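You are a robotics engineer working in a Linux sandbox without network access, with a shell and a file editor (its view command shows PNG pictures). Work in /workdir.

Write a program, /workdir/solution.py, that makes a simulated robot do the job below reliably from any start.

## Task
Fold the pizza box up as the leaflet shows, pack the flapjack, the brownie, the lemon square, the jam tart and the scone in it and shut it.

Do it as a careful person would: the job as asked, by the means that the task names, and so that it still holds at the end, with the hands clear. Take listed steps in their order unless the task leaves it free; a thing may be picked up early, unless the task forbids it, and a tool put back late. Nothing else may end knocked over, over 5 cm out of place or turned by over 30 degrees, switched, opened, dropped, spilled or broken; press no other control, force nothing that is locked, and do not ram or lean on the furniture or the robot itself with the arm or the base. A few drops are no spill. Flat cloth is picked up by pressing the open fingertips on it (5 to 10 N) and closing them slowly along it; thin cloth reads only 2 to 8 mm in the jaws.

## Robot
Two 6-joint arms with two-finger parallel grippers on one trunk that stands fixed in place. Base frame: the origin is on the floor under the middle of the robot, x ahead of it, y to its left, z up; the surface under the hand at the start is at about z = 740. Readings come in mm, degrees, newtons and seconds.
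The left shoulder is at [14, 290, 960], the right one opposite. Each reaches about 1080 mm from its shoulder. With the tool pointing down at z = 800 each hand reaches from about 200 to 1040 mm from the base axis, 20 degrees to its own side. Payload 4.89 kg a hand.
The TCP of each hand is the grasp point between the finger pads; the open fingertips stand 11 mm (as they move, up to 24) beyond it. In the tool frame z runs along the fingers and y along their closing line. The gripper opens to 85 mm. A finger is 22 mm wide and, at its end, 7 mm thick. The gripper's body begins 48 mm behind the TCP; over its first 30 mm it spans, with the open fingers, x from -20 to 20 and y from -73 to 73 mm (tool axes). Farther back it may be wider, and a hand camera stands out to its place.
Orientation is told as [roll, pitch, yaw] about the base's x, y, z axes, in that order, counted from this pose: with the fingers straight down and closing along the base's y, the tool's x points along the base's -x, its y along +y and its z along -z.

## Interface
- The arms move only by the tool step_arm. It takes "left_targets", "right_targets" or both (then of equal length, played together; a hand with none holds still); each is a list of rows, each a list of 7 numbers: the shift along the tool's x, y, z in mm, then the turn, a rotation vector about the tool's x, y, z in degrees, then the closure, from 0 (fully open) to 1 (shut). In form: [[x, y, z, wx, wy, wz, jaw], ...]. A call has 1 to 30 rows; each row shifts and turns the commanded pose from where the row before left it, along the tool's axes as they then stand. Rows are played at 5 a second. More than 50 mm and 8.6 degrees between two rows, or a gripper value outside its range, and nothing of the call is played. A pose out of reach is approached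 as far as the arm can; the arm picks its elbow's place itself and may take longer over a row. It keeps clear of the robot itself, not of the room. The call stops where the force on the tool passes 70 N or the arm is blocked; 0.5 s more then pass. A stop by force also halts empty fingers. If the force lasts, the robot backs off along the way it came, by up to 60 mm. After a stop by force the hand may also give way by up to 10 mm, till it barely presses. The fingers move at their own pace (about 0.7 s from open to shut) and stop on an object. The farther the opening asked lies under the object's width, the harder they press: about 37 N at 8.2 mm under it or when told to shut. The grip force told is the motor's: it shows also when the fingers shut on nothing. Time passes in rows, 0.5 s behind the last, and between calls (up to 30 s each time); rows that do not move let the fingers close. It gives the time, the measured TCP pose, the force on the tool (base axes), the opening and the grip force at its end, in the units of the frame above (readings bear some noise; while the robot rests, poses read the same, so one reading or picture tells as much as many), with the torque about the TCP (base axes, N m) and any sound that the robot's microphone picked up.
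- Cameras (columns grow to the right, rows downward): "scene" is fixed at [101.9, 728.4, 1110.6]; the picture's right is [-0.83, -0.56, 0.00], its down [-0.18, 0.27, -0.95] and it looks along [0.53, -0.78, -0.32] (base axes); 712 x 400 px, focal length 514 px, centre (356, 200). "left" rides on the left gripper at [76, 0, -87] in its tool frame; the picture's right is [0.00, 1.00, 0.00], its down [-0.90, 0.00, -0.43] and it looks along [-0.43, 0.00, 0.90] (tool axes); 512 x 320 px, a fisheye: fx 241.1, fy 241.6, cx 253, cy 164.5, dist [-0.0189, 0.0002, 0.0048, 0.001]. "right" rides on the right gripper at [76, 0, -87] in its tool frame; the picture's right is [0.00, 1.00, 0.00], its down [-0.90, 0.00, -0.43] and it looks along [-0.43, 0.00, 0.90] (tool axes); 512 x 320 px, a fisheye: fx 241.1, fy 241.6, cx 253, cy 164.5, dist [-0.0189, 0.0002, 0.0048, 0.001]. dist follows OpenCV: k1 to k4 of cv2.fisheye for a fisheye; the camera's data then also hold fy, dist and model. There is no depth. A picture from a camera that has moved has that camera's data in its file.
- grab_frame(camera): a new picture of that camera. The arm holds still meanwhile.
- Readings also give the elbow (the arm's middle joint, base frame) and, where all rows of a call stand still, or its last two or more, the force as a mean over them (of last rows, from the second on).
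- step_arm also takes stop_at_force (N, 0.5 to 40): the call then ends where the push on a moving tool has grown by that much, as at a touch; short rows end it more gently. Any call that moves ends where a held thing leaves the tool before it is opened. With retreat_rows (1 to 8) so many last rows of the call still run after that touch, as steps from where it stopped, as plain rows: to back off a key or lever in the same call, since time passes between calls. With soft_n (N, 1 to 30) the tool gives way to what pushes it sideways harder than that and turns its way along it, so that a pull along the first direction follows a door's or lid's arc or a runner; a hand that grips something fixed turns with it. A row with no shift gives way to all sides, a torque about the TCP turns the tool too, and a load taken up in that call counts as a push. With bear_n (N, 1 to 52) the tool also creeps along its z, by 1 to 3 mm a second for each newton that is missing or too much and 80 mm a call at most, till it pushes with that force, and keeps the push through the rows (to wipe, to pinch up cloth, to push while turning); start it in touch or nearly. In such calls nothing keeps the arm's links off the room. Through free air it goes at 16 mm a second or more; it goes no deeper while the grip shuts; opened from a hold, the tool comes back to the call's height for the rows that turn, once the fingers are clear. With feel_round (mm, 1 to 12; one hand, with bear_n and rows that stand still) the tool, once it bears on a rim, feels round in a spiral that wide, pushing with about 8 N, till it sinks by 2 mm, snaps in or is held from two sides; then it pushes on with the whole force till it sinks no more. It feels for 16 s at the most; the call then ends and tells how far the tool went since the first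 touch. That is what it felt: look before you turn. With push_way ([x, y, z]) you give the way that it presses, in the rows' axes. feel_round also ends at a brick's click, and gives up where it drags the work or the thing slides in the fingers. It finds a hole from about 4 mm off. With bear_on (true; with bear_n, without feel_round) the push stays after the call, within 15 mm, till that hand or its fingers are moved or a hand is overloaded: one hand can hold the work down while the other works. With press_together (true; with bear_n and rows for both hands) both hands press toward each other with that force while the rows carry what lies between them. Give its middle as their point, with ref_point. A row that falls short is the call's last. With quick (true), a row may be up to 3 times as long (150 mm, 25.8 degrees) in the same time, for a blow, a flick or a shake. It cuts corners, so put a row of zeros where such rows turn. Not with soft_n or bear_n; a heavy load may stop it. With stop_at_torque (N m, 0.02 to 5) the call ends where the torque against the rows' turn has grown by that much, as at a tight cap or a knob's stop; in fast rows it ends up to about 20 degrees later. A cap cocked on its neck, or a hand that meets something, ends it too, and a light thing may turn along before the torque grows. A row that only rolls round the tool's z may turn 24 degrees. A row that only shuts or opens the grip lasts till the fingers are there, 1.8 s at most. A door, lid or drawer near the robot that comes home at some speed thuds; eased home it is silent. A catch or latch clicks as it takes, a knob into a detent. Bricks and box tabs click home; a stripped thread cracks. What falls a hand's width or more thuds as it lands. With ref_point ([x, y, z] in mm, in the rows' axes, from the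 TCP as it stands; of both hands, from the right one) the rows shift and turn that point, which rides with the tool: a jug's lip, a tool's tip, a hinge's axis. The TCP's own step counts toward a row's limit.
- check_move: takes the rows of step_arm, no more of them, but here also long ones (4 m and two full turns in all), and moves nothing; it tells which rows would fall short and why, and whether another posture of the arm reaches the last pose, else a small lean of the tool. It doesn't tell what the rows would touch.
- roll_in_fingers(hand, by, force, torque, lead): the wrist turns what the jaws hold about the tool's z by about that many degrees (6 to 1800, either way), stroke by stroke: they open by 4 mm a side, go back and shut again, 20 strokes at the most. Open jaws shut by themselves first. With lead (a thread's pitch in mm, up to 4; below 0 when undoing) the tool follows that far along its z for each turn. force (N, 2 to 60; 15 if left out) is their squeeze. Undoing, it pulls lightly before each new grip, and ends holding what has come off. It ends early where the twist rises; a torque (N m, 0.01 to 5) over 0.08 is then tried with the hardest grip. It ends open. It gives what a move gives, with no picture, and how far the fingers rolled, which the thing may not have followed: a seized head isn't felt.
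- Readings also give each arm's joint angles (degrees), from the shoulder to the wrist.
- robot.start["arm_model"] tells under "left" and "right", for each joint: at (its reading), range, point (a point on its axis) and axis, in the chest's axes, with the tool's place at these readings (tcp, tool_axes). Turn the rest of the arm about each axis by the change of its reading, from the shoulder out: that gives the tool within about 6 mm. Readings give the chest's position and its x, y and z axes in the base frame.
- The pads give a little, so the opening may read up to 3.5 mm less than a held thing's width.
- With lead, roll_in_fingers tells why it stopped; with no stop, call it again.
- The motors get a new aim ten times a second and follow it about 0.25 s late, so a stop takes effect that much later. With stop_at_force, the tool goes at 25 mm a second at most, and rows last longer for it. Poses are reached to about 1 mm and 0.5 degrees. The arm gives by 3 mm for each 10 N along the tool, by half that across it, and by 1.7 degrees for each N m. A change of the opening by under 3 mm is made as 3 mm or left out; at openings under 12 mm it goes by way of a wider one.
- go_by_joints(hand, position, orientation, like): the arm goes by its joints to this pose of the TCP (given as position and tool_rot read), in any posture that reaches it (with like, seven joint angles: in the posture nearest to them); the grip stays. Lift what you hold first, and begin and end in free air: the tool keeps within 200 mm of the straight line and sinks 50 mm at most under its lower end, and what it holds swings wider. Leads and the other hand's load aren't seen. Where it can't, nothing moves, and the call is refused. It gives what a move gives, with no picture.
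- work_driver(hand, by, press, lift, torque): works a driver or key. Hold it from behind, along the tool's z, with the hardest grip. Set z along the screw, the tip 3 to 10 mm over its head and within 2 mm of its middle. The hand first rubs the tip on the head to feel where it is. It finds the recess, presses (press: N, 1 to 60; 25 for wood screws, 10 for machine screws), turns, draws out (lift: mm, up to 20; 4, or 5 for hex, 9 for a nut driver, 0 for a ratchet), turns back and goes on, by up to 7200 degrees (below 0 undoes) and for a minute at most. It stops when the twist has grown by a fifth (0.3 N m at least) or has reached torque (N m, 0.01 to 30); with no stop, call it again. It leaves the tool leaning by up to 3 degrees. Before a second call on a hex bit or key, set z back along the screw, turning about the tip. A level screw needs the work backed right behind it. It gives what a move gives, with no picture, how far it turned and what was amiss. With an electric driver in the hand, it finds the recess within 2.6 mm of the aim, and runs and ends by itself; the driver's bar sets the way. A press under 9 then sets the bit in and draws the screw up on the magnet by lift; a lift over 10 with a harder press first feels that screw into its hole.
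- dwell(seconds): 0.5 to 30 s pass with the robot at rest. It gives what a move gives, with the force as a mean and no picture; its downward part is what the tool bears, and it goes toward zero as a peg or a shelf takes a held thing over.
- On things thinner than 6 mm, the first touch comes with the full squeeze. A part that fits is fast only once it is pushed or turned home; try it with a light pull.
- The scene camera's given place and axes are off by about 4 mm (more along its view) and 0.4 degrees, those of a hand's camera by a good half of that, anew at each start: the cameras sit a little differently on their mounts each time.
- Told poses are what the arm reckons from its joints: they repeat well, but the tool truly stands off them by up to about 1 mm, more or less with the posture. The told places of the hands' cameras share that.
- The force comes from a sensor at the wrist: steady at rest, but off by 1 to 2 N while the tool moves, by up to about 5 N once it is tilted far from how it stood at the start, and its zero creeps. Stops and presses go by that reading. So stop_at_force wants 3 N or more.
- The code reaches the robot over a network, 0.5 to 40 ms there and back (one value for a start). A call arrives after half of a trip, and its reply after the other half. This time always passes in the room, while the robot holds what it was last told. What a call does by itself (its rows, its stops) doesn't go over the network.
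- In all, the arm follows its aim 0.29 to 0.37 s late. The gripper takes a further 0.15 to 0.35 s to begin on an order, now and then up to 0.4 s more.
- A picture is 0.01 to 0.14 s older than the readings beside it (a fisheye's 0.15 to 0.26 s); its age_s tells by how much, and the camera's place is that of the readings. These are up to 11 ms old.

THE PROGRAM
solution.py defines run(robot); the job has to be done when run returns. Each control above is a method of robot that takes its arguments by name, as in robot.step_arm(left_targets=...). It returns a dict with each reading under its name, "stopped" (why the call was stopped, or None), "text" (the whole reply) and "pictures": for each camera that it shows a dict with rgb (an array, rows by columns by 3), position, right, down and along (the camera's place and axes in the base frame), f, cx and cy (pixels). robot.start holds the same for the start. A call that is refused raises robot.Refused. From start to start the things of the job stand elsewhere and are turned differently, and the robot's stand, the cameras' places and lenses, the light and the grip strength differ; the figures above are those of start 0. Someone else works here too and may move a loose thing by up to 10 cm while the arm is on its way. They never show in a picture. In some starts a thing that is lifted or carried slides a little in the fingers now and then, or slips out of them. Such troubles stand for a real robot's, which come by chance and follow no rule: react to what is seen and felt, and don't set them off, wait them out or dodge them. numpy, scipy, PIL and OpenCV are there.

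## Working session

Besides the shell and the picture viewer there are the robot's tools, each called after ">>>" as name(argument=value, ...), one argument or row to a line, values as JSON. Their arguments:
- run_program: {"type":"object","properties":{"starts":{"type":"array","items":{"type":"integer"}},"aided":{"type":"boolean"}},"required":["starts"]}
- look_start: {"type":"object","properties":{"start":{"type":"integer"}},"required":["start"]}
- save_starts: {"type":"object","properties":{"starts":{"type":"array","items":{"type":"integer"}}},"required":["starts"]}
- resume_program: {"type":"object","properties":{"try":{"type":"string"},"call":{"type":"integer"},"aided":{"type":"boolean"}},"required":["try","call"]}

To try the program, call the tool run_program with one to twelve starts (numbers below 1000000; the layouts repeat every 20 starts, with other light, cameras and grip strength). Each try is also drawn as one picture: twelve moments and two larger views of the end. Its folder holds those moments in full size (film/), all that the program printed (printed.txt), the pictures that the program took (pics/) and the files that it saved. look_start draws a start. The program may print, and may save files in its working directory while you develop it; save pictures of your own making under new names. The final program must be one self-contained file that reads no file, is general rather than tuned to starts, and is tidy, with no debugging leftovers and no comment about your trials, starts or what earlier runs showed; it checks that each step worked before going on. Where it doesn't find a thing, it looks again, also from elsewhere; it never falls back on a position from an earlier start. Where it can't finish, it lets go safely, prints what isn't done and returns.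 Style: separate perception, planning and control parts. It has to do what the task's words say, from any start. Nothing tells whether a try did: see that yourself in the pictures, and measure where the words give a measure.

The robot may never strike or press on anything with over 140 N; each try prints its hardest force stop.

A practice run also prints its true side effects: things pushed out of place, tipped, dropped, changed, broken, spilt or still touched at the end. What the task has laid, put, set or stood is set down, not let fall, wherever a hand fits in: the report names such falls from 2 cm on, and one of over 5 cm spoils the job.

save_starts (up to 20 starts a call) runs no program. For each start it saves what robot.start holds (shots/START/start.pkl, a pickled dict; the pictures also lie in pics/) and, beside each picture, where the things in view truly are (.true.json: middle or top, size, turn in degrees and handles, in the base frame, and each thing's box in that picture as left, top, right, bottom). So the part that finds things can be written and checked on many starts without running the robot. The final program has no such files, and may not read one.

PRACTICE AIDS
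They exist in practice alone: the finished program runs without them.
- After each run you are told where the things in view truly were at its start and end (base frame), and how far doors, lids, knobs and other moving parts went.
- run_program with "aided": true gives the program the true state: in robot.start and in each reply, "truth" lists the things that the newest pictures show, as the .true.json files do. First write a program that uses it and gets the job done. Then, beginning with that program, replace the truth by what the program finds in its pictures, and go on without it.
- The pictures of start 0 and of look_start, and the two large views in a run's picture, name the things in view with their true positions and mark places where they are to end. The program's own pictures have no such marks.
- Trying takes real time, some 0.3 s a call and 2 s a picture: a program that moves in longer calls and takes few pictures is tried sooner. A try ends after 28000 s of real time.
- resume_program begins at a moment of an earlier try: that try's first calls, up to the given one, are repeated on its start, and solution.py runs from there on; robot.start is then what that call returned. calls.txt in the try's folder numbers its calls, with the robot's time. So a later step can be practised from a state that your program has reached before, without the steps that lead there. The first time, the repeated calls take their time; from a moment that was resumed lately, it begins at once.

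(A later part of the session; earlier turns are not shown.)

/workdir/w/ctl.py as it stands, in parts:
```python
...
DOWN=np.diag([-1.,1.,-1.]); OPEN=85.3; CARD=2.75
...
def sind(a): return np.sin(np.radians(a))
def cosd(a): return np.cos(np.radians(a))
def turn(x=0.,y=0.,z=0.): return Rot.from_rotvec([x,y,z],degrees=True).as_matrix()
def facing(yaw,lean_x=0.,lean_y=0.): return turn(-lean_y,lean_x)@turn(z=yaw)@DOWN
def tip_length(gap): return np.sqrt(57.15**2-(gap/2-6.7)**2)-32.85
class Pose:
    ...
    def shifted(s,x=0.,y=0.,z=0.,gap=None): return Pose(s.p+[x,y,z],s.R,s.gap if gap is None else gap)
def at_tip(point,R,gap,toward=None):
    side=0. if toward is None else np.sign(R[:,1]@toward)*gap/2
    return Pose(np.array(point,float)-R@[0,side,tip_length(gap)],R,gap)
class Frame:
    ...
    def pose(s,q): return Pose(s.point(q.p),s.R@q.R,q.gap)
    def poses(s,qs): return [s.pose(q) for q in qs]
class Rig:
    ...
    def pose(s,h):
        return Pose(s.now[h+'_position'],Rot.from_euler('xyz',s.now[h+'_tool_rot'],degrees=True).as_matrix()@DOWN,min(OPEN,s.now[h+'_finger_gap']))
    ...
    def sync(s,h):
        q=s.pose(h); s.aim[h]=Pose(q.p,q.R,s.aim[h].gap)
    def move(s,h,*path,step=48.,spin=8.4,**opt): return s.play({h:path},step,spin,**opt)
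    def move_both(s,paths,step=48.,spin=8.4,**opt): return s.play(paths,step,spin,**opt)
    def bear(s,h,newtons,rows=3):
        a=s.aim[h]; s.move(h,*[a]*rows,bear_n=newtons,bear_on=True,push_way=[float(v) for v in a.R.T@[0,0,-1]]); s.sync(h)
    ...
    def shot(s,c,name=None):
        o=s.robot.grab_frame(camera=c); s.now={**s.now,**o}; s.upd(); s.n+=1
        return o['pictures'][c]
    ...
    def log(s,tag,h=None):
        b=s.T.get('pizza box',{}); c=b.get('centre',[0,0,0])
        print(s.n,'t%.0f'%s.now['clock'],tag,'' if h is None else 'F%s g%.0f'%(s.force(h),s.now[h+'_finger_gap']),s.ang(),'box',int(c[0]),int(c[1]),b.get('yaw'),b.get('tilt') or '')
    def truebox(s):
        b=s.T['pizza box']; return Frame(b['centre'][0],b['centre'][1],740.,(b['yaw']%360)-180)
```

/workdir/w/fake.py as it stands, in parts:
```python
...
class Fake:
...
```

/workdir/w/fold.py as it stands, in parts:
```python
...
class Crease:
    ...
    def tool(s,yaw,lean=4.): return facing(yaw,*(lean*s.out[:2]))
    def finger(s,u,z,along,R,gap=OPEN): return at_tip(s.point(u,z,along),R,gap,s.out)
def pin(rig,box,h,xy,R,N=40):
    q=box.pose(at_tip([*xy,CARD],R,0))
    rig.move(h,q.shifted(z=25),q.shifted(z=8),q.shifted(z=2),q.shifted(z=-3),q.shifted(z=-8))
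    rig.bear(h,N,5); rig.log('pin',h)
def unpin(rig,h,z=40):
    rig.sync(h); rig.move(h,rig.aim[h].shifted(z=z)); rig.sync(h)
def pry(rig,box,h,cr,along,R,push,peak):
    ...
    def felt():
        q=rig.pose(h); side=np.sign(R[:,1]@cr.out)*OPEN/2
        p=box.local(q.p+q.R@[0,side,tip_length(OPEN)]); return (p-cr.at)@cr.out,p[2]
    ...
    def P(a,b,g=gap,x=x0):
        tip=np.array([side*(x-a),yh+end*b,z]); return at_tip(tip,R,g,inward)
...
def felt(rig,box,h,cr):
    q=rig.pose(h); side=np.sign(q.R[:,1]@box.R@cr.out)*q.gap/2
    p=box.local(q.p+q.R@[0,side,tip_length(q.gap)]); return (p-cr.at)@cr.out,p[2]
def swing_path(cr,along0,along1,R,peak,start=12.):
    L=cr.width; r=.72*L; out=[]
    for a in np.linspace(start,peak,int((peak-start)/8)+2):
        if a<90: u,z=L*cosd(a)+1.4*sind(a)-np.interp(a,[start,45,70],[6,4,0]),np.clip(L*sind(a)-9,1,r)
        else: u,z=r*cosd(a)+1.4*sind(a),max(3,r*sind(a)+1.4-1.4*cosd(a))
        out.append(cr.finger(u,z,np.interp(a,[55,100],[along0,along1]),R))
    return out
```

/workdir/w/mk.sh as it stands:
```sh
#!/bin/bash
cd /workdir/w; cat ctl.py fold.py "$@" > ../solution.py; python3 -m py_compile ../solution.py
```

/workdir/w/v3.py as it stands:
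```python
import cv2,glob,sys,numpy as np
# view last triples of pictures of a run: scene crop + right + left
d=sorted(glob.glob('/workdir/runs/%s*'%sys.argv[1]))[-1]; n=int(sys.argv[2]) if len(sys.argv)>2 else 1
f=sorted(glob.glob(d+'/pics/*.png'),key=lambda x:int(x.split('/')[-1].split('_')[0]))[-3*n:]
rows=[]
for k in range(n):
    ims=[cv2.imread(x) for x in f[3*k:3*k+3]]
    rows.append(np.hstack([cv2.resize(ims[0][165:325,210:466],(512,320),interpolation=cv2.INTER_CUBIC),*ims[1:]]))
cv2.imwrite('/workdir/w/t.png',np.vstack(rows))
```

```bash
cd /workdir
cat > w/e10.py <<'E'
def stage(t): print('==',t)
def run(robot):
    rig=Rig(robot)
    try: work(rig)
    except Trouble as e: print('TROUBLE',e); rig.log('end')
def work(rig):
    box=rig.truebox(); rig.aim['right'].gap=0; rig.aim['left'].gap=0; h='right'
    e=lambda a: np.array([-cosd(a),sind(a)])
    RH=facing(0,0,-40); LH=facing(0,0,55)
    T=lambda y,z: box.pose(at_tip([0,y,z],RH,0))
    O=lambda a,r=140,up=6: T(*(np.array([-91.5,49.9])+r*e(a)+up*e(a-90)))
    L=lambda y,z: box.pose(at_tip([0,y,z],LH,0))
    rig.move('left',L(100,75),L(88,72),L(80,72),L(80,72)); rig.log('guide','left')
    for b in (167,171): rig.move(h,O(b),O(b)); rig.log('over %d'%b,h)
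    rig.move('left',L(100,75),L(160,110)); rig.log('away','left')
    for b in (175,179,182,185,188): rig.move(h,O(b),O(b)); rig.log('over %d'%b,h)
    rig.shot('scene'); rig.shot('right'); rig.shot('left'); rig.log('seen')
    for b in (182,178,174,166,155): rig.move(h,O(b),O(b)); rig.log('back %d'%b,h)
    rig.shot('scene'); rig.shot('right'); rig.shot('left'); rig.log('seen')
E
w/mk.sh e10.py
```

```text
(no output)
```

>>> resume_program(
  try="043_start14",
  call=193,
  aided=true,
)

```text
start 14: the program ran to its end; ended at 320 s after 20 calls; force stops 0; side effects: bake box lid is still touched; picture: runs/044_start14/film.png
truly, at the start (base frame, mm): pizza box middle [445.0, 200.0, 741.0], turned -180.0 degrees; flapjack middle [381.0, -394.0, 753.0], turned 111.0 degrees; pizza box inside top [445.0, 198.0, 743.0], turned -180.0 degrees; brownie middle [395.0, -324.0, 754.0], turned 117.0 degrees; lemon square middle [463.0, -345.0, 754.0], turned 123.0 degrees; jam tart middle [478.0, -276.0, 753.0], turned 129.0 degrees; scone middle [546.0, -296.0, 754.0], turned 135.0 degrees; box leaflet middle [730.0, 49.0, 873.0], turned -89.0 degrees; pizza box left back ear middle [555.0, 85.0, 741.0], turned to 0.0 degrees (shut 90.0, open 0.0); pizza box left side middle [556.0, 200.0, 741.0], turned to 0.0 degrees (shut 90.0, open 0.0); pizza box back wall middle [445.0, 84.0, 741.0], turned to -0.0 degrees (shut 90.0, open 0.0); pizza box left lid wing middle [546.0, -30.0, 741.0], turned to 0.0 degrees (shut 90.0, open 0.0); cake tray middle [450.0, -322.0, 746.0], turned -59.0 degrees; pizza box lid middle [445.0, -26.0, 741.0], turned to 0.0 degrees (shut 90.0, open 0.0); pizza box left front ear middle [555.0, 317.0, 741.0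], turned to -0.0 degrees (shut 90.0, open 0.0); pizza box right back ear middle [335.0, 85.0, 741.0], turned to 0.0 degrees (shut 90.0, open 0.0)
truly, at the end (base frame, mm): pizza box middle [455.0, 205.0, 741.0], turned -178.0 degrees; flapjack middle [381.0, -394.0, 753.0], turned 111.0 degrees; pizza box inside top [455.0, 203.0, 743.0], turned -178.0 degrees; brownie middle [395.0, -324.0, 754.0], turned 117.0 degrees; lemon square middle [463.0, -345.0, 754.0], turned 123.0 degrees; jam tart middle [478.0, -276.0, 753.0], turned 129.0 degrees; scone middle [546.0, -296.0, 754.0], turned 135.0 degrees; pizza box lid flap middle [453.0, 272.0, 848.0], turned to 91.3 degrees (shut 90.0, open 0.0); pizza box lid middle [456.0, 186.0, 827.0], turned to 69.6 degrees (shut 90.0, open 0.0); pizza box right lid wing middle [374.0, 195.0, 812.0], turned to 92.8 degrees (shut 90.0, open 0.0); pizza box wall top middle [452.0, 293.0, 790.0], turned to 77.1 degrees (shut 90.0, open 0.0); pizza box front wall middle [452.0, 297.0, 766.0], turned to 89.6 degrees (shut 90.0, open 0.0); pizza box right side middle [369.0, 202.0, 766.0], turned to 90.3 degrees (shut 90.0, open 0.0); pizza box left side middle [541.0, 208.0, 766.0], turned to 90.5 degrees (shut 90.0, open 0.0); pizza box back wall middle [458.0, 111.0, 766.0], turned to 84.2 degrees (shut 90.0, open 0.0); pizza box right back ear middle [399.0, 115.0, 765.0], turned to 89.8 degrees (shut 90.0, open 0.0)
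truly, parts that move: pizza box left back ear turns from 90 (shut) to 0 (open) degrees: 0 at the start, 0 to 90 on the way, 90 at the end; pizza box left side turns from 90 (shut) to 0 (open) degrees: 0 at the start, 0 to 90.5 on the way, 90.5 at the end; pizza box back wall turns from 90 (shut) to 0 (open) degrees: -0 at the start, -0 to 90.3 on the way, 84.2 at the end; pizza box left lid wing turns from 90 (shut) to 0 (open) degrees: 0 at the start, 0 to 91.9 on the way, 91.9 at the end; pizza box lid turns from 90 (shut) to 0 (open) degrees: 0 at the start, 0 to 92 on the way, 69.6 at the end; pizza box left front ear turns from 90 (shut) to 0 (open) degrees: -0 at the start, -0 to -0 on the way, -0 at the end; pizza box right back ear turns from 90 (shut) to 0 (open) degrees: 0 at the start, 0 to 89.8 on the way, 89.8 at the end; pizza box wall top turns from 90 (shut) to 0 (open) degrees: 77.1 at the start, 77.1 to 77.1 on the way, 77.1 at the end
1 t307 guide F[-1.2 -0.7  0.6] g0 FW=90 IW=102 LLW=92 FAR=90 L=71 LF=101 RLW=93 NEAR=90 WT=77 box 455 204 -178.0 
2 t308 over 167 F[ 1.5  0.5 -0.6] g0 L=75 LF=104 box 455 205 -178.0 
3 t309 over 171 F[ 1.  -1.3  1.7] g0 L=78 LF=110 box 455 205 -178.0 
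4 t310 away F[-1.3 -1.9  0. ] g0 LF=96 box 455 205 -178.0 
5 t311 over 175 F[ 1.6  1.5 -1.9] g0 L=83 LF=95 box 455 205 -178.0 
6 t312 over 179 F[ 1.1  2.3 -1.5] g0 L=87 LF=93 box 455 205 -178.0 
7 t313 over 182 F[ 1.1  1.5 -1.8] g0 L=90 box 455 205 -178.0 
8 t314 over 185 F[-1.1  2.7  6.3] g0 L=92 box 455 205 -178.0 
9 t315 over 188 F[-2.8  2.9 20.5] g0  box 455 205 -178.0 
12 t315 seen  BW=90 RFE=90 box 455 205 -178.0 
13 t316 back 182 F[ 1.4  1.9 -2.2] g0  box 455 205 -178.0 
14 t317 back 178 F[ 1.4  2.1 -2.5] g0 BW=89 L=88 box 455 205 -178.0 
15 t318 back 174 F[ 1.5  1.9 -2.1] g0 BW=87 L=86 box 455 205 -178.0 
16 t319 back 166 F[ 1.3  1.6 -2.4] g0 BW=86 L=79 box 455 205 -178.0 
17 t320 back 155 F[ 1.2  1.7 -2.7] g0 BW=84 L=70 box 455 205 -178.0 
20 t320 seen  LBE=90 LF=91 RBE=90 box 455 205 -178.0
```

```bash
cd /workdir
cat >> w/fold.py <<'E'
def fold_panel(rig,h,cr,y1,y2,yaw,peak,hold=5):
    box=rig.truebox(); R=cr.tool(yaw); w=cr.width
    rig.move(h,box.pose(cr.finger(w+6,70,y1,R)))
    pry(rig,box,h,cr,y1,R,19,40); rig.log('rest')
    box=rig.truebox(); P=box.poses(swing_path(cr,y1,y2,R,peak))
    rig.move(h,box.pose(cr.finger(w+3,1,y1,R)),P[0],*P,*[P[-1]]*hold); rig.log('peak %.1f %.1f'%felt(rig,box,h,cr),h)
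    back=[q for q,a in zip(P,np.linspace(12,peak,len(P))) if a>.59*peak-18][::-2]
    rig.move(h,*back,back[-1].shifted(z=50)); rig.log('rest')
def lid_axes(phi): return np.array([0,cosd(phi),sind(phi)]),np.array([0,-sind(phi),cosd(phi)])
LID_HINGE=np.array([0,-91.5,49.9])
def astride(phi,gap,alpha,gamma,x=-30.,s=140.):
    along,out=lid_axes(phi); y=-(cosd(alpha)*X+sind(alpha)*out); z=-(cosd(gamma)*(cosd(alpha)*out-sind(alpha)*X)+sind(gamma)*along)
    R=np.column_stack([np.cross(y,z),y,z])
    return at_tip(LID_HINGE+x*X+s*along+(1.4+11*abs(sind(gamma))*cosd(alpha))*out,R,gap,X)
E
cat > w/e11.py <<'E'
def stage(t): print('==',t)
def run(robot):
    rig=Rig(robot)
    try: work(rig)
    except Trouble as e: print('TROUBLE',e); rig.log('end')
def work(rig):
    box=rig.truebox(); rig.aim['right'].gap=70; rig.aim['left'].gap=0; h='right'
    stage('near wing')
    LH=facing(0,0,35)
    rig.sync('left'); rig.move('left',rig.aim['left'].shifted(z=9,gap=40),rig.aim['left'].shifted(z=9,gap=40),rig.aim['left'].shifted(z=90,gap=40))
    rig.move_both({'left':[box.pose(at_tip([35,-215,80],LH,0))],'right':[box.pose(at_tip([-90,-230,90],facing(90),OPEN))]})
    pin(rig,box,'left',(35,-215),LH)
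    fold_panel(rig,h,Crease((-82,0),-X,41.5),-215,-262,90,95,1)
    stage('far wing')
    unpin(rig,'left',30); box=rig.truebox()
    rig.move(h,box.pose(at_tip([0,-300,100],facing(90),OPEN)))
    rig.move_both({'left':[box.pose(at_tip([-35,-215,30],LH,0))],'right':[box.pose(at_tip([90,-290,90],facing(90),OPEN))]})
    pin(rig,box,'left',(-35,-215),LH)
    fold_panel(rig,h,Crease((82,0),X,41.5),-215,-262,90,180)
    stage('flap')
    unpin(rig,'left',30); box=rig.truebox()
    rig.move_both({'left':[box.pose(at_tip([10,-200,30],LH,0))],'right':[box.pose(at_tip([0,-315,90],facing(0),OPEN))]})
    pin(rig,box,'left',(10,-200),LH)
    fold_panel(rig,h,Crease((0,-313),-Y,41.5),10,-48,0,180)
    stage('lid')
    unpin(rig,'left',70); box=rig.truebox(); LH=facing(0,0,45)
    q=box.pose(at_tip([0,87,52],LH,0)); rig.move('left',q.shifted(z=30),q.shifted(z=8),q.shifted(z=2),q.shifted(z=-3)); rig.bear('left',30); rig.log('hold','left')
    e=lambda a: np.array([-cosd(a),sind(a)])
    def G(a,gap,up=0):
        y,z=np.array([-91.5,1.4])+(221.5-min(a,20)/13)*e(a)+(12+up)*e(1.1*a+93)
        return box.pose(at_tip([0,y,z],facing(0,0,3+1.1*a+min(a,15)/5),gap))
    rig.move(h,G(0,40,40),G(0,40),G(0,0),G(0,0),G(0,0)); rig.log('grip',h)
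    rig.move(h,*[G(a,0) for a in range(5,56,5)],G(55,0),G(55,0)); rig.log('lift',h)
    rig.move(h,*[G(a,0) for a in range(50,14,-7)],*[G(15,40)]*3,G(15,40,50)); rig.log('rest',h)
    RH=facing(0,0,-40)
    T=lambda y,z: box.pose(at_tip([0,y,z],RH,0))
    F=lambda a: T(*(np.array([-91.5,1.4])+203*e(a)))
    rig.move(h,T(-340,140),T(-340,25),F(7),*[F(a) for a in range(14,103,8)],*[F(102)]*8); rig.log('up',h)
    rig.move(h,*[F(a) for a in range(90,19,-10)],T(-330,80)); rig.log('rest',h)
    stage('close')
    T=lambda y,z: box.pose(at_tip([-30,y,z],facing(90,0,-45),OPEN,X))
    F=lambda a: T(*(np.array([-91.5,1.4])+200*e(a)))
    rig.move(h,T(-330,90),*[F(a) for a in range(24,97,8)]); rig.log('up',h)
    V=lambda *a,**k: box.pose(astride(*a,**k))
    rig.move(h,V(80,OPEN,10,28),V(72,OPEN,25,15),V(68,OPEN,30,10)); rig.log('astride',h)
    rig.shot('scene'); rig.shot('right'); rig.shot('left'); rig.log('seen')
    for g in (72,62,55): rig.move(h,*[V(68,g,30,10)]*2); rig.log('squeeze',h)
    for phi in (58,48,38,30): rig.move(h,V(phi+4,55,30,10),V(phi,55,30,10)); rig.log('down %d'%phi,h)
    rig.move(h,*[V(30,80,30,10)]*3); rig.log('open',h)
    rig.shot('scene'); rig.shot('right'); rig.shot('left'); rig.log('seen')
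    for phi in (34,38,42): rig.move(h,*[V(phi,80,30,10)]*3); rig.log('back %d'%phi,h)
E
w/mk.sh e11.py; cd w; python3 fake.py 14 9 0
```

```text
time 109
near wing | arms 12 palm/link-1 s9
far wing | arms 12 palm/link1 s0
flap | arms 18 palm/palm s9
lid | arms 22 palm/palm s9
close | arms -20 sh/body s9
```

>>> resume_program(
  try="037_start14",
  call=122,
  aided=true,
)

```text
start 14: the program ran to its end; ended at 313 s after 68 calls; force stops 0; side effects: bake box front is still touched; bake box lid is still touched; picture: runs/045_start14/film.png
truly, at the start (base frame, mm): pizza box middle [445.0, 200.0, 741.0], turned -180.0 degrees; flapjack middle [381.0, -394.0, 753.0], turned 111.0 degrees; pizza box inside top [445.0, 198.0, 743.0], turned -180.0 degrees; brownie middle [395.0, -324.0, 754.0], turned 117.0 degrees; lemon square middle [463.0, -345.0, 754.0], turned 123.0 degrees; jam tart middle [478.0, -276.0, 753.0], turned 129.0 degrees; scone middle [546.0, -296.0, 754.0], turned 135.0 degrees; box leaflet middle [730.0, 49.0, 873.0], turned -89.0 degrees; pizza box left back ear middle [555.0, 85.0, 741.0], turned to 0.0 degrees (shut 90.0, open 0.0); pizza box left side middle [556.0, 200.0, 741.0], turned to 0.0 degrees (shut 90.0, open 0.0); pizza box back wall middle [445.0, 84.0, 741.0], turned to -0.0 degrees (shut 90.0, open 0.0); pizza box left lid wing middle [546.0, -30.0, 741.0], turned to 0.0 degrees (shut 90.0, open 0.0); cake tray middle [450.0, -322.0, 746.0], turned -59.0 degrees; pizza box lid middle [445.0, -26.0, 741.0], turned to 0.0 degrees (shut 90.0, open 0.0); pizza box left front ear middle [555.0, 317.0, 741.0], turned to -0.0 degrees (shut 90.0, open 0.0); pizza box right back ear middle [335.0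, 85.0, 741.0], turned to 0.0 degrees (shut 90.0, open 0.0)
truly, at the end (base frame, mm): pizza box middle [480.0, 192.0, 742.0], turned -180.0 degrees; flapjack middle [381.0, -394.0, 753.0], turned 111.0 degrees; pizza box inside top [480.0, 190.0, 743.0], turned -180.0 degrees; brownie middle [395.0, -324.0, 754.0], turned 117.0 degrees; jam tart middle [478.0, -276.0, 753.0], turned 129.0 degrees; scone middle [546.0, -296.0, 754.0], turned 135.0 degrees; pizza box wall top middle [480.0, 280.0, 790.0], turned to 76.9 degrees (shut 90.0, open 0.0); pizza box front wall middle [480.0, 284.0, 766.0], turned to 89.6 degrees (shut 90.0, open 0.0); pizza box inner wall middle [480.0, 277.0, 767.0], turned to 102.0 degrees (shut 90.0, open 0.0); pizza box right lid wing middle [383.0, 174.0, 839.0], turned to 35.1 degrees (shut 90.0, open 0.0); pizza box lid flap middle [480.0, 243.0, 885.0], turned to 93.8 degrees (shut 90.0, open 0.0); pizza box lid middle [480.0, 165.0, 845.0], turned to 51.9 degrees (shut 90.0, open 0.0); pizza box right side middle [393.0, 192.0, 766.0], turned to 89.9 degrees (shut 90.0, open 0.0); pizza box left side middle [566.0, 192.0, 766.0], turned to 90.5 degrees (shut 90.0, open 0.0); pizza box right back ear middle [420.0, 106.0, 765.0], turned to 94.8 degrees (shut 90.0, open 0.0); pizza box left lid wing middle [561.0, 179.0, 833.0], turned to 93.0 degrees (shut 90.0, open 0.0)
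truly, parts that move: pizza box left back ear turns from 90 (shut) to 0 (open) degrees: 0 at the start, 0 to 92.2 on the way, 92.1 at the end; pizza box left side turns from 90 (shut) to 0 (open) degrees: 0 at the start, 0 to 90.6 on the way, 90.5 at the end; pizza box back wall turns from 90 (shut) to 0 (open) degrees: -0 at the start, -0.5 to 90.6 on the way, 88 at the end; pizza box left lid wing turns from 90 (shut) to 0 (open) degrees: 0 at the start, 0 to 172 on the way, 93 at the end; pizza box lid turns from 90 (shut) to 0 (open) degrees: 0 at the start, 0 to 65.3 on the way, 51.9 at the end; pizza box left front ear turns from 90 (shut) to 0 (open) degrees: -0 at the start, -0 to -0 on the way, -0 at the end; pizza box right back ear turns from 90 (shut) to 0 (open) degrees: 0 at the start, 0 to 96.9 on the way, 94.8 at the end; pizza box inner wall turns from 90 (shut) to 0 (open) degrees: 101.1 at the start, 101.1 to 102 on the way, 102 at the end
01 -178.0 
12 t211 peak -0.1 29.5 F[-5.9  2.2 -0.7] g85 RLW=93 box 454 201 -178.0 
13 t213 rest  RLW=46 box 454 201 -178.0 
== far wing
18 t221 pin F[-5.4 -1.4 38. ] g0  box 453 201 -178.0 
21 t228 in u=39.6 z=-0.5 F[17.   2.   0.1] g86  box 453 201 -178.0 
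22 t229 up u=38.9 z=4.4 F[16.3  2.  -0.7] g86 LLW=8 box 453 201 -178.0 
23 t230 pry u=37.0 z=12.5 F[19.   1.2  0.7] g86 LLW=20 box 453 201 -178.0 
24 t232 pry u=31.3 z=23.1 F[15.   0.8  4.8] g86 LLW=37 box 453 201 -178.0 
25 t233 rest  LLW=14 box 453 201 -178.0 
26 t240 peak -28.1 4.9 F[1.2 1.1 6.4] g86 LLW=172 box 453 201 -178.0 
27 t242 rest  LLW=93 box 453 201 -178.0 
== flap
31 t249 pin F[-8.   0.2 37.9] g0  box 454 201 -178.0 
34 t253 in u=38.4 z=-0.7 F[ -0.5 -15.8   5.5] g86  box 454 201 -178.0 
35 t255 up u=37.8 z=3.3 F[  0.6 -15.7  -0.2] g86 LF=6 box 454 201 -178.0 
36 t256 pry u=36.3 z=10.2 F[  2.4 -18.8   1.7] g86 LF=16 box 454 202 -178.0 
37 t258 pry u=29.9 z=22.5 F[  0.5 -16.8   7.4] g86 LF=36 box 454 202 -178.0 
38 t259 rest  LF=13 box 454 202 -178.0 
39 t266 peak -29.1 5.1 F[-1.3 -2.3  8.7] g86 LF=172 box 454 202 -178.0 
40 t268 rest  LF=94 box 454 202 -178.0 
== lid
43 t273 hold F[-4.7 -3.5 27. ] g0  box 454 202 -178.0 
44 t275 grip F[-0.4  2.6  0.4] g3 LF=93 box 454 202 -178.0 
45 t280 lift F[ 1.  -6.3  4.9] g3 BW=39 L=19 LF=98 box 454 202 -178.0 
46 t282 rest F[-0.1 -2.   1.4] g40 L=5 LF=94 box 454 202 -178.0 
48 t290 up F[ 1.4  1.2 -2.4] g0 BW=90 L=16 box 455 202 -178.0 1
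49 t293 rest F[ 1.4  1.9 -2.8] g0 L=5 box 455 202 -178.0 
== close
50 t298 up F[ 1.3  1.5 -2.8] g85 L=12 box 455 202 -178.0 
51 t300 astride F[ 2.2 -1.1 -3.1] g85 L=19 box 455 202 -178.0 1
54 t300 seen   box 455 202 -178.0 1
55 t302 squeeze F[ 0.4 -1.  -2.6] g72 L=22 RLW=44 box 465 194 -173.0 3
56 t303 squeeze F[ 2.  -1.2 -2.7] g62 L=24 RLW=35 box 475 191 -168.0 5
57 t304 squeeze F[ 1.8 -0.7 -2.5] g55 L=26 RLW=28 box 476 192 -167.0 4
58 t305 down 58 F[ 0.8 -2.  -2. ] g55 L=36 box 477 193 -168.0 5
59 t306 down 48 F[ 0.7 -2.6 -1.4] g56 L=48 box 476 193 -168.0 6
60 t307 down 38 F[ 0.6 -2.6 -1. ] g55 L=60 RLW=26 box 476 193 -170.0 8
61 t308 down 30 F[-0.5 -3.2 -0.2] g55 L=65 RBE=97 RLW=20 box 481 193 -174.0 7
62 t309 open F[ 0.4 -1.4 -0.8] g80 L=60 RBE=95 RLW=28 box 480 192 -180.0 
65 t309 seen   box 480 192 -180.0 
66 t310 back 34 F[ 0.2 -1.1 -1.4] g80 L=56 RLW=33 box 480 192 -180.0 
67 t311 back 38 F[ 0.7 -0.8 -1.8] g80 L=53 RLW=35 box 480 192 -180.0 
68 t313 back 42 F[ 0.6 -0.4 -2.1] g80 BW=88 L=52 box 480 192 -180.0
```

```bash
cd /workdir; python3 w/v3.py 045 2; grep -n "step_arm" runs/045_start14/calls.txt | tail -28 | tr '\n' ';'
```

```text
157:157 254.7 s step_arm;158:158 256.1 s step_arm;159:159 257.8 s step_arm;160:160 259.0 s step_arm;161:161 265.6 s step_arm;162:162 268.0 s step_arm;163:163 269.0 s step_arm;164:164 271.6 s step_arm;165:165 272.8 s step_arm;166:166 275.2 s step_arm;167:167 279.5 s step_arm;168:168 282.3 s step_arm;169:169 288.9 s step_arm;170:170 290.0 s step_arm;171:171 292.6 s step_arm;172:172 298.4 s step_arm;173:173 300.1 s step_arm;177:177 301.5 s step_arm;178:178 302.7 s step_arm;179:179 303.7 s step_arm;180:180 304.7 s step_arm;181:181 305.7 s step_arm;182:182 306.7 s step_arm;183:183 307.7 s step_arm;184:184 308.9 s step_arm;188:188 310.2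 s step_arm;189:189 311.4 s step_arm;190:190 312.6 s step_arm;
```

View /workdir/w/t.png

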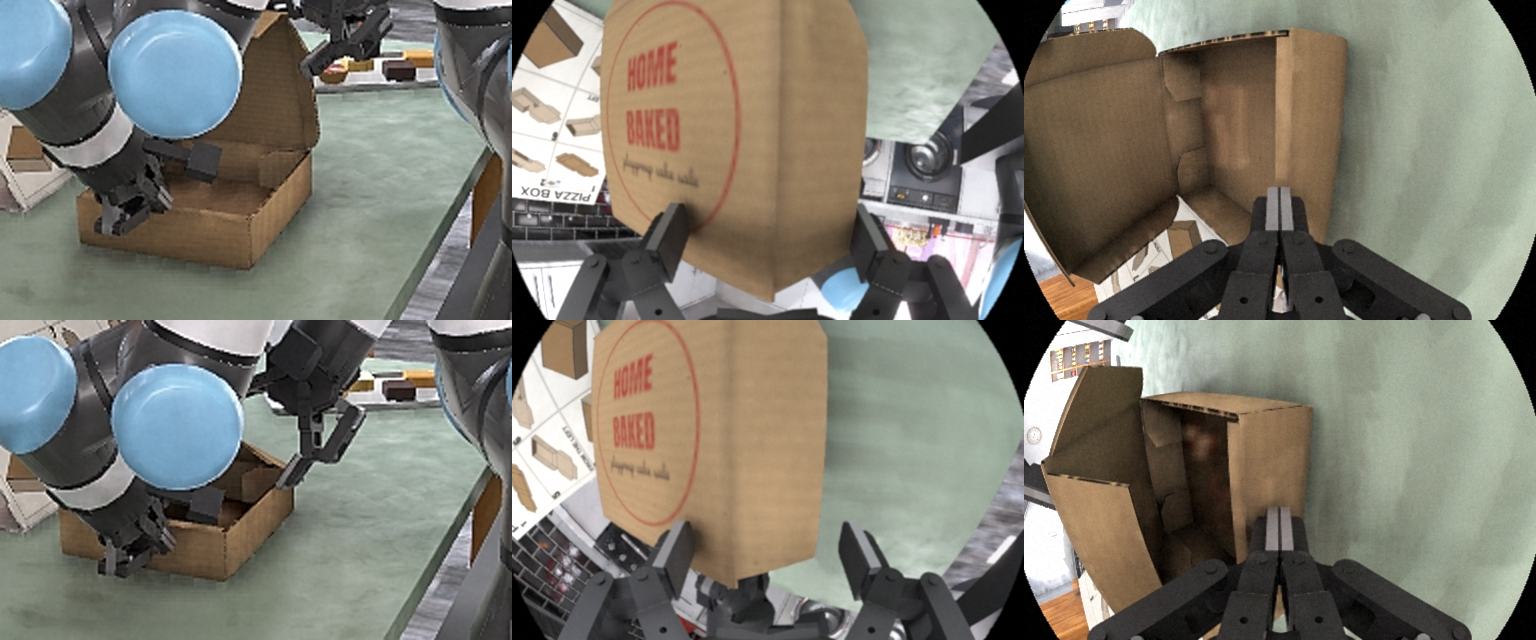

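```bash
cd /workdir
cat >> w/fold.py <<'E'
def on_lid(wall,lid,s,n):
    e=lambda a: np.array([-cosd(a),sind(a)])
    return np.array([-91.5,1.4])+48.5*e(wall)+s*e(wall+lid)+n*e(wall+lid+90)
E
cat > w/e12.py <<'E'
def stage(t): print('==',t)
def run(robot):
    rig=Rig(robot)
    try: work(rig)
    except Trouble as e: print('TROUBLE',e); rig.log('end')
def work(rig):
    box=rig.truebox(); rig.aim['right'].gap=0; rig.aim['left'].gap=0; h='right'
    stage('close'); rig.log('start','left')
    unpin(rig,'left',25); LH=facing(0,0,40)
    q=box.pose(at_tip([0,83,53],LH,0)); rig.move('left',q.shifted(z=20),q.shifted(z=8),q.shifted(z=2),q.shifted(z=-3),q.shifted(z=-6)); rig.bear('left',35); rig.log('hold','left')
    R=facing(0,-17,0)
    def P(wall,lid,x,s=125,n=26): return box.pose(Pose(np.array([-x,*on_lid(wall,lid,s,n)])-R@[-11,0,tip_length(0)],R,0))
    rig.move(h,rig.aim[h].shifted(z=120,y=-20),P(34,5,135).shifted(z=80),P(34,5,135,n=20)); rig.log('beside',h)
    for x in (105,95,87,80): rig.move(h,*[P(34,5,x,n=20)]*2); rig.log('squeeze %d'%x,h)
    rig.move(h,*[P(w,5+(w-34)/6,80) for w in range(40,66,6)]); rig.log('up',h)
    rig.move(h,*[P(w,5+(w-34)/6,80) for w in range(70,89,6)]); rig.log('up',h)
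    for l in (26,38,50,62): rig.move(h,P(88,l-6,80),P(88,l,80)); rig.log('down %d'%l,h)
    rig.shot('scene'); rig.shot('right'); rig.shot('left'); rig.log('seen')
    rig.move(h,P(88,62,100),P(88,62,100)); rig.log('free',h)
    rig.move(h,*[P(88,62,100)]*15); rig.log('wait','left')
    rig.shot('scene'); rig.shot('right'); rig.shot('left'); rig.log('seen')
E
w/mk.sh e12.py; cd w; python3 fake.py 14 9 0
```

```text
time 22
close | arms -59 sh/cam s9
```

>>> resume_program(
  try="045_start14",
  call=171,
  aided=true,
)

```text
start 14: the program ran to its end; ended at 315 s after 22 calls; force stops 0; side effects: bake box roll is still touched; bake box inner is still touched; bake box front is still touched; picture: runs/046_start14/film.png
truly, at the start (base frame, mm): pizza box middle [445.0, 200.0, 741.0], turned -180.0 degrees; flapjack middle [381.0, -394.0, 753.0], turned 111.0 degrees; pizza box inside top [445.0, 198.0, 743.0], turned -180.0 degrees; brownie middle [395.0, -324.0, 754.0], turned 117.0 degrees; lemon square middle [463.0, -345.0, 754.0], turned 123.0 degrees; jam tart middle [478.0, -276.0, 753.0], turned 129.0 degrees; scone middle [546.0, -296.0, 754.0], turned 135.0 degrees; box leaflet middle [730.0, 49.0, 873.0], turned -89.0 degrees; pizza box left back ear middle [555.0, 85.0, 741.0], turned to 0.0 degrees (shut 90.0, open 0.0); pizza box left side middle [556.0, 200.0, 741.0], turned to 0.0 degrees (shut 90.0, open 0.0); pizza box back wall middle [445.0, 84.0, 741.0], turned to -0.0 degrees (shut 90.0, open 0.0); pizza box left lid wing middle [546.0, -30.0, 741.0], turned to 0.0 degrees (shut 90.0, open 0.0); cake tray middle [450.0, -322.0, 746.0], turned -59.0 degrees; pizza box lid middle [445.0, -26.0, 741.0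], turned to 0.0 degrees (shut 90.0, open 0.0); pizza box left front ear middle [555.0, 317.0, 741.0], turned to -0.0 degrees (shut 90.0, open 0.0); pizza box right back ear middle [335.0, 85.0, 741.0], turned to 0.0 degrees (shut 90.0, open 0.0)
truly, at the end (base frame, mm): pizza box middle [460.0, 204.0, 742.0], turned -176.0 degrees; flapjack middle [381.0, -394.0, 753.0], turned 111.0 degrees; pizza box inside top [460.0, 202.0, 743.0], turned -176.0 degrees; brownie middle [395.0, -324.0, 754.0], turned 117.0 degrees; lemon square middle [463.0, -345.0, 754.0], turned 123.0 degrees; jam tart middle [478.0, -276.0, 753.0], turned 129.0 degrees; scone middle [546.0, -296.0, 754.0], turned 135.0 degrees; pizza box wall top middle [454.0, 292.0, 789.0], turned to 95.0 degrees (shut 90.0, open 0.0); pizza box front wall middle [453.0, 295.0, 766.0], turned to 89.5 degrees (shut 90.0, open 0.0); pizza box inner wall middle [454.0, 289.0, 765.0], turned to 85.3 degrees (shut 90.0, open 0.0); pizza box right side middle [374.0, 198.0, 766.0], turned to 91.5 degrees (shut 90.0, open 0.0); pizza box left side middle [546.0, 209.0, 766.0], turned to 90.5 degrees (shut 90.0, open 0.0); pizza box right back ear middle [406.0, 114.0, 765.0], turned to 94.7 degrees (shut 90.0, open 0.0); pizza box left back ear middle [525.0, 121.0, 765.0], turned to 92.2 degrees (shut 90.0, open 0.0); pizza box back wall middle [467.0, 92.0, 755.0], turned to 34.2 degrees (shut 90.0, open 0.0); pizza box right lid wing middle [377.0, 15.0, 844.0], turned to 46.5 degrees (shut 90.0, open 0.0)
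truly, parts that move: pizza box left back ear turns from 90 (shut) to 0 (open) degrees: 0 at the start, 0 to 92.2 on the way, 92.2 at the end; pizza box left side turns from 90 (shut) to 0 (open) degrees: 0 at the start, 0 to 90.6 on the way, 90.5 at the end; pizza box back wall turns from 90 (shut) to 0 (open) degrees: -0 at the start, -0.5 to 90.2 on the way, 34.2 at the end; pizza box left lid wing turns from 90 (shut) to 0 (open) degrees: 0 at the start, 0 to 172 on the way, 93.1 at the end; pizza box lid turns from 90 (shut) to 0 (open) degrees: 0 at the start, 0 to 40.7 on the way, 13.1 at the end; pizza box left front ear turns from 90 (shut) to 0 (open) degrees: -0 at the start, -0 to -0 on the way, -0 at the end; pizza box right back ear turns from 90 (shut) to 0 (open) degrees: 0 at the start, 0 to 94.9 on the way, 94.7 at the end; pizza box inner wall turns from 90 (shut) to 0 (open) degrees: 101.1 at the start, 85.3 to 101.7 on the way, 85.3 at the end
== close
0 t293 start F[-2.7 -1.2 29.6] g0 FW=90 IW=102 LLW=93 FAR=91 L=5 LF=94 RFE=90 RLW=46 NEAR=90 WT=77 box 455 202 -178.0 
3 t296 hold F[-5.  -5.2 29.9] g0 IW=93 RBE=95 WT=88 box 455 202 -178.0 
4 t299 beside F[ 0.2 -0.9  0. ] g0 IW=86 LBE=92 WT=95 box 455 202 -178.0 
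5 t300 squeeze 105 F[-1.5 -0.4 -0.8] g0 RLW=50 box 455 202 -178.0 
6 t301 squeeze 95 F[-2.9 -1.  -0.3] g0 RLW=66 box 455 202 -178.0 
7 t302 squeeze 87 F[-3.4 -1.4 -0.3] g0 RLW=70 box 457 203 -177.0 
8 t303 squeeze 80 F[-4.3 -1.9  0.9] g0 RLW=76 box 458 203 -177.0 
9 t305 up F[-3.8 -2.  -0.5] g0 L=8 RLW=78 box 459 203 -176.0 1
10 t306 up F[-3.8 -2.2 -1.1] g0 L=12 RLW=81 box 459 203 -176.0 1
11 t307 down 26 F[-3.6 -2.5 -0.3] g0 L=24 RLW=83 box 459 203 -176.0 1
12 t308 down 38 F[-4.4 -2.9  0. ] g0 L=35 box 459 204 -176.0 1
13 t309 down 50 F[-4.3 -2.9  1. ] g0 L=41 RLW=87 NEAR=91 box 460 204 -176.0 1
14 t310 down 62 F[-0.1 -1.2  0.3] g0 BW=34 L=13 RLW=46 box 460 204 -176.0 
17 t310 seen   box 460 204 -176.0 
18 t311 free F[ 0.5 -1.  -0.4] g0  box 460 204 -176.0 
19 t315 wait F[-1.4 -4.  35.4] g0  box 460 204 -176.0 
22 t315 seen   box 460 204 -176.0
```

```bash
cd /workdir; cat > w/e12.py <<'E'
def stage(t): print('==',t)
def run(robot):
    rig=Rig(robot)
    try: work(rig)
    except Trouble as e: print('TROUBLE',e); rig.log('end')
def work(rig):
    box=Frame(455,202,740,2); rig.aim['right'].gap=0; rig.aim['left'].gap=0; h='right'
    R=facing(0,-17,0)
    def P(wall,lid,x,s=125,n=26): return box.pose(Pose(np.array([-x,*on_lid(wall,lid,s,n)])-R@[-11,0,tip_length(0)],R,0))
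    rig.aim[h]=P(88,26,80)
    for x in (76,72): rig.move(h,*[P(88,26,x)]*2); rig.log('squeeze %d'%x,h)
    for l in (38,46,54,62,68): rig.move(h,P(88,l-4,72),P(88,l,72)); rig.log('down %d'%l,h)
    rig.shot('scene'); rig.shot('right'); rig.shot('left'); rig.log('seen')
    rig.move(h,P(88,68,100),P(88,68,100)); rig.log('free',h)
    rig.move(h,*[P(88,68,100)]*15); rig.log('wait','left')
    rig.shot('scene'); rig.shot('right'); rig.shot('left'); rig.log('seen')
E
w/mk.sh e12.py
```

```text
(no output)
```

>>> resume_program(
  try="046_start14",
  call=182,
  aided=true,
)

```text
start 14: the program ran to its end; ended at 319 s after 15 calls; force stops 0; side effects: bake box roll is still touched; bake box inner is still touched; bake box front is still touched; picture: runs/047_start14/film.png
truly, at the start (base frame, mm): pizza box middle [445.0, 200.0, 741.0], turned -180.0 degrees; flapjack middle [381.0, -394.0, 753.0], turned 111.0 degrees; pizza box inside top [445.0, 198.0, 743.0], turned -180.0 degrees; brownie middle [395.0, -324.0, 754.0], turned 117.0 degrees; lemon square middle [463.0, -345.0, 754.0], turned 123.0 degrees; jam tart middle [478.0, -276.0, 753.0], turned 129.0 degrees; scone middle [546.0, -296.0, 754.0], turned 135.0 degrees; box leaflet middle [730.0, 49.0, 873.0], turned -89.0 degrees; pizza box left back ear middle [555.0, 85.0, 741.0], turned to 0.0 degrees (shut 90.0, open 0.0); pizza box left side middle [556.0, 200.0, 741.0], turned to 0.0 degrees (shut 90.0, open 0.0); pizza box back wall middle [445.0, 84.0, 741.0], turned to -0.0 degrees (shut 90.0, open 0.0); pizza box left lid wing middle [546.0, -30.0, 741.0], turned to 0.0 degrees (shut 90.0, open 0.0); cake tray middle [450.0, -322.0, 746.0], turned -59.0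 degrees; pizza box lid middle [445.0, -26.0, 741.0], turned to 0.0 degrees (shut 90.0, open 0.0); pizza box left front ear middle [555.0, 317.0, 741.0], turned to -0.0 degrees (shut 90.0, open 0.0); pizza box right back ear middle [335.0, 85.0, 741.0], turned to 0.0 degrees (shut 90.0, open 0.0)
truly, at the end (base frame, mm): pizza box middle [461.0, 204.0, 742.0], turned -176.0 degrees; flapjack middle [381.0, -394.0, 753.0], turned 111.0 degrees; pizza box inside top [461.0, 202.0, 743.0], turned -176.0 degrees; brownie middle [395.0, -324.0, 754.0], turned 117.0 degrees; jam tart middle [478.0, -276.0, 753.0], turned 129.0 degrees; scone middle [546.0, -296.0, 754.0], turned 135.0 degrees; pizza box wall top middle [454.0, 292.0, 789.0], turned to 95.0 degrees (shut 90.0, open 0.0); pizza box front wall middle [454.0, 295.0, 766.0], turned to 89.5 degrees (shut 90.0, open 0.0); pizza box inner wall middle [454.0, 289.0, 765.0], turned to 85.3 degrees (shut 90.0, open 0.0); pizza box right side middle [374.0, 198.0, 766.0], turned to 89.8 degrees (shut 90.0, open 0.0); pizza box left side middle [547.0, 210.0, 766.0], turned to 90.5 degrees (shut 90.0, open 0.0); pizza box right back ear middle [407.0, 114.0, 766.0], turned to 94.7 degrees (shut 90.0, open 0.0); pizza box right lid wing middle [380.0, 43.0, 859.0], turned to 57.0 degrees (shut 90.0, open 0.0); pizza box left back ear middle [526.0, 121.0, 765.0], turned to 92.2 degrees (shut 90.0, open 0.0); pizza box back wall middle [469.0, 94.0, 757.0], turned to 39.0 degrees (shut 90.0, open 0.0); pizza box lid middle [473.0, 37.0, 849.0], turned to 24.8 degrees (shut 90.0, open 0.0)
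truly, parts that move: pizza box left back ear turns from 90 (shut) to 0 (open) degrees: 0 at the start, 0 to 92.2 on the way, 92.2 at the end; pizza box left side turns from 90 (shut) to 0 (open) degrees: 0 at the start, 0 to 90.6 on the way, 90.5 at the end; pizza box back wall turns from 90 (shut) to 0 (open) degrees: -0 at the start, -0 to 39 on the way, 39 at the end; pizza box left lid wing turns from 90 (shut) to 0 (open) degrees: 0 at the start, 0 to 93.1 on the way, 93.1 at the end; pizza box lid turns from 90 (shut) to 0 (open) degrees: 0 at the start, 0 to 64.5 on the way, 24.8 at the end; pizza box left front ear turns from 90 (shut) to 0 (open) degrees: -0 at the start, -0 to -0 on the way, -0 at the end; pizza box right back ear turns from 90 (shut) to 0 (open) degrees: 0 at the start, 0 to 94.7 on the way, 94.7 at the end; pizza box wall top turns from 90 (shut) to 0 (open) degrees: 77.3 at the start, 77.3 to 95 on the way, 95 at the end
1 t308 squeeze 76 F[-5.6 -2.7 -0.1] g0 FW=90 IW=85 LLW=93 FAR=90 L=23 LF=94 RBE=95 RLW=89 NEAR=90 WT=95 box 459 204 -176.0 1
2 t309 squeeze 72 F[-7.7 -2.7 -0.3] g0 RLW=97 box 460 204 -176.0 1
3 t310 down 38 F[-5.6 -3.1  0. ] g0 L=35 RLW=99 box 460 204 -176.0 1
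4 t311 down 46 F[-5.8 -3.2 -0.1] g0 L=43 box 460 204 -176.0 1
5 t312 down 54 F[-4.7 -3.1  0.5] g0 L=51 box 461 204 -176.0 
6 t313 down 62 F[-5.2 -2.1  0.8] g0 L=59 RLW=100 box 461 204 -176.0 
7 t314 down 68 F[-4.9 -1.4  1.1] g0 L=64 RLW=101 box 461 204 -176.0 
10 t314 seen   box 461 204 -176.0 
11 t315 free F[ 0.2 -0.6 -0.1] g0 BW=39 LBE=92 RLW=57 box 461 204 -176.0 
12 t319 wait F[ 0.  -3.6 35. ] g0  box 461 204 -176.0 
15 t319 seen  L=25 box 461 204 -176.0
```

```bash
cd /workdir
cat > w/c1.py <<'E'
import sys; sys.path.insert(0,'/workdir/w')
exec(open('/workdir/w/ctl.py').read()); exec(open('/workdir/w/fold.py').read())
from fake import *
def test(n,RR,RL,dy=0,dx=0):
    f=Fake(n); rig=Rig(f); box=rig.truebox(); box.o+=[dx,dy,0]
    def P(side,R,wall,lid,x=78,s=135,n=22):
        return box.pose(Pose(np.array([side*(x+10),*on_lid(wall,lid,s,n)])-R@[0,0,tip_length(0)],R,0))
    path=[(38,14),(50,18),(65,24),(80,32),(88,40),(88,55),(84,72),(82,88)]
    rig.move_both({'left':[P(1,RL,*path[0],120).shifted(z=100)],'right':[box.pose(at_tip([-100,-350,250],turn(z=-90 if RR[0,0]>.5 and 0 else 90)@DOWN,0)),P(-1,RR,*path[0],120).shifted(z=100)]})
    f.W={}; f.tag='c'
    rig.move_both({'left':[P(1,RL,*path[0],120)]+[P(1,RL,*p) for p in path],'right':[P(-1,RR,*path[0],120)]+[P(-1,RR,*p) for p in path]})
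    lim={'ik':0,'radius':0,'elbow':0,'wrist':0,'j7':0,'leaflet':10,'table':15,'arms':25}
    return ' '.join('%s %.0f %s'%(k[1],*v) for k,v in f.W.items() if v[0]<lim[k[1]])
for name,RR,RL in [('180,-17,0',facing(179,-17,0),facing(0,17,0)),('180,-17,-40',facing(179,-17,-40),facing(0,17,0)),('90,-17,-40',facing(90,-17,-40),facing(0,17,0)),('0,-17,-45',facing(0,-17,-45),facing(0,17,0))]:
    print(name)
    for n in (0,1,2,3,4,9,17,18,19): print('  ',n,test(n,RR,RL))
E
cd w; python3 c1.py
```

```text
180,-17,0
   0 
   1 arms 17 upper/w2
   2 
   3 
   4 
   9 arms 7 upper/w2
   17 
   18 arms 25 elbow/w3
   19 
180,-17,-40
   0 
   1 
   2 
   3 
   4 radius -34 right
   9 
   17 
   18 
   19 
90,-17,-40
   0 
   1 
   2 
   3 
   4 radius -34 right
   9 
   17 
   18 
   19 
0,-17,-45
   0 
   1 
   2 
   3 
   4 radius -47 right
   9 
   17 
   18 
   19 
```

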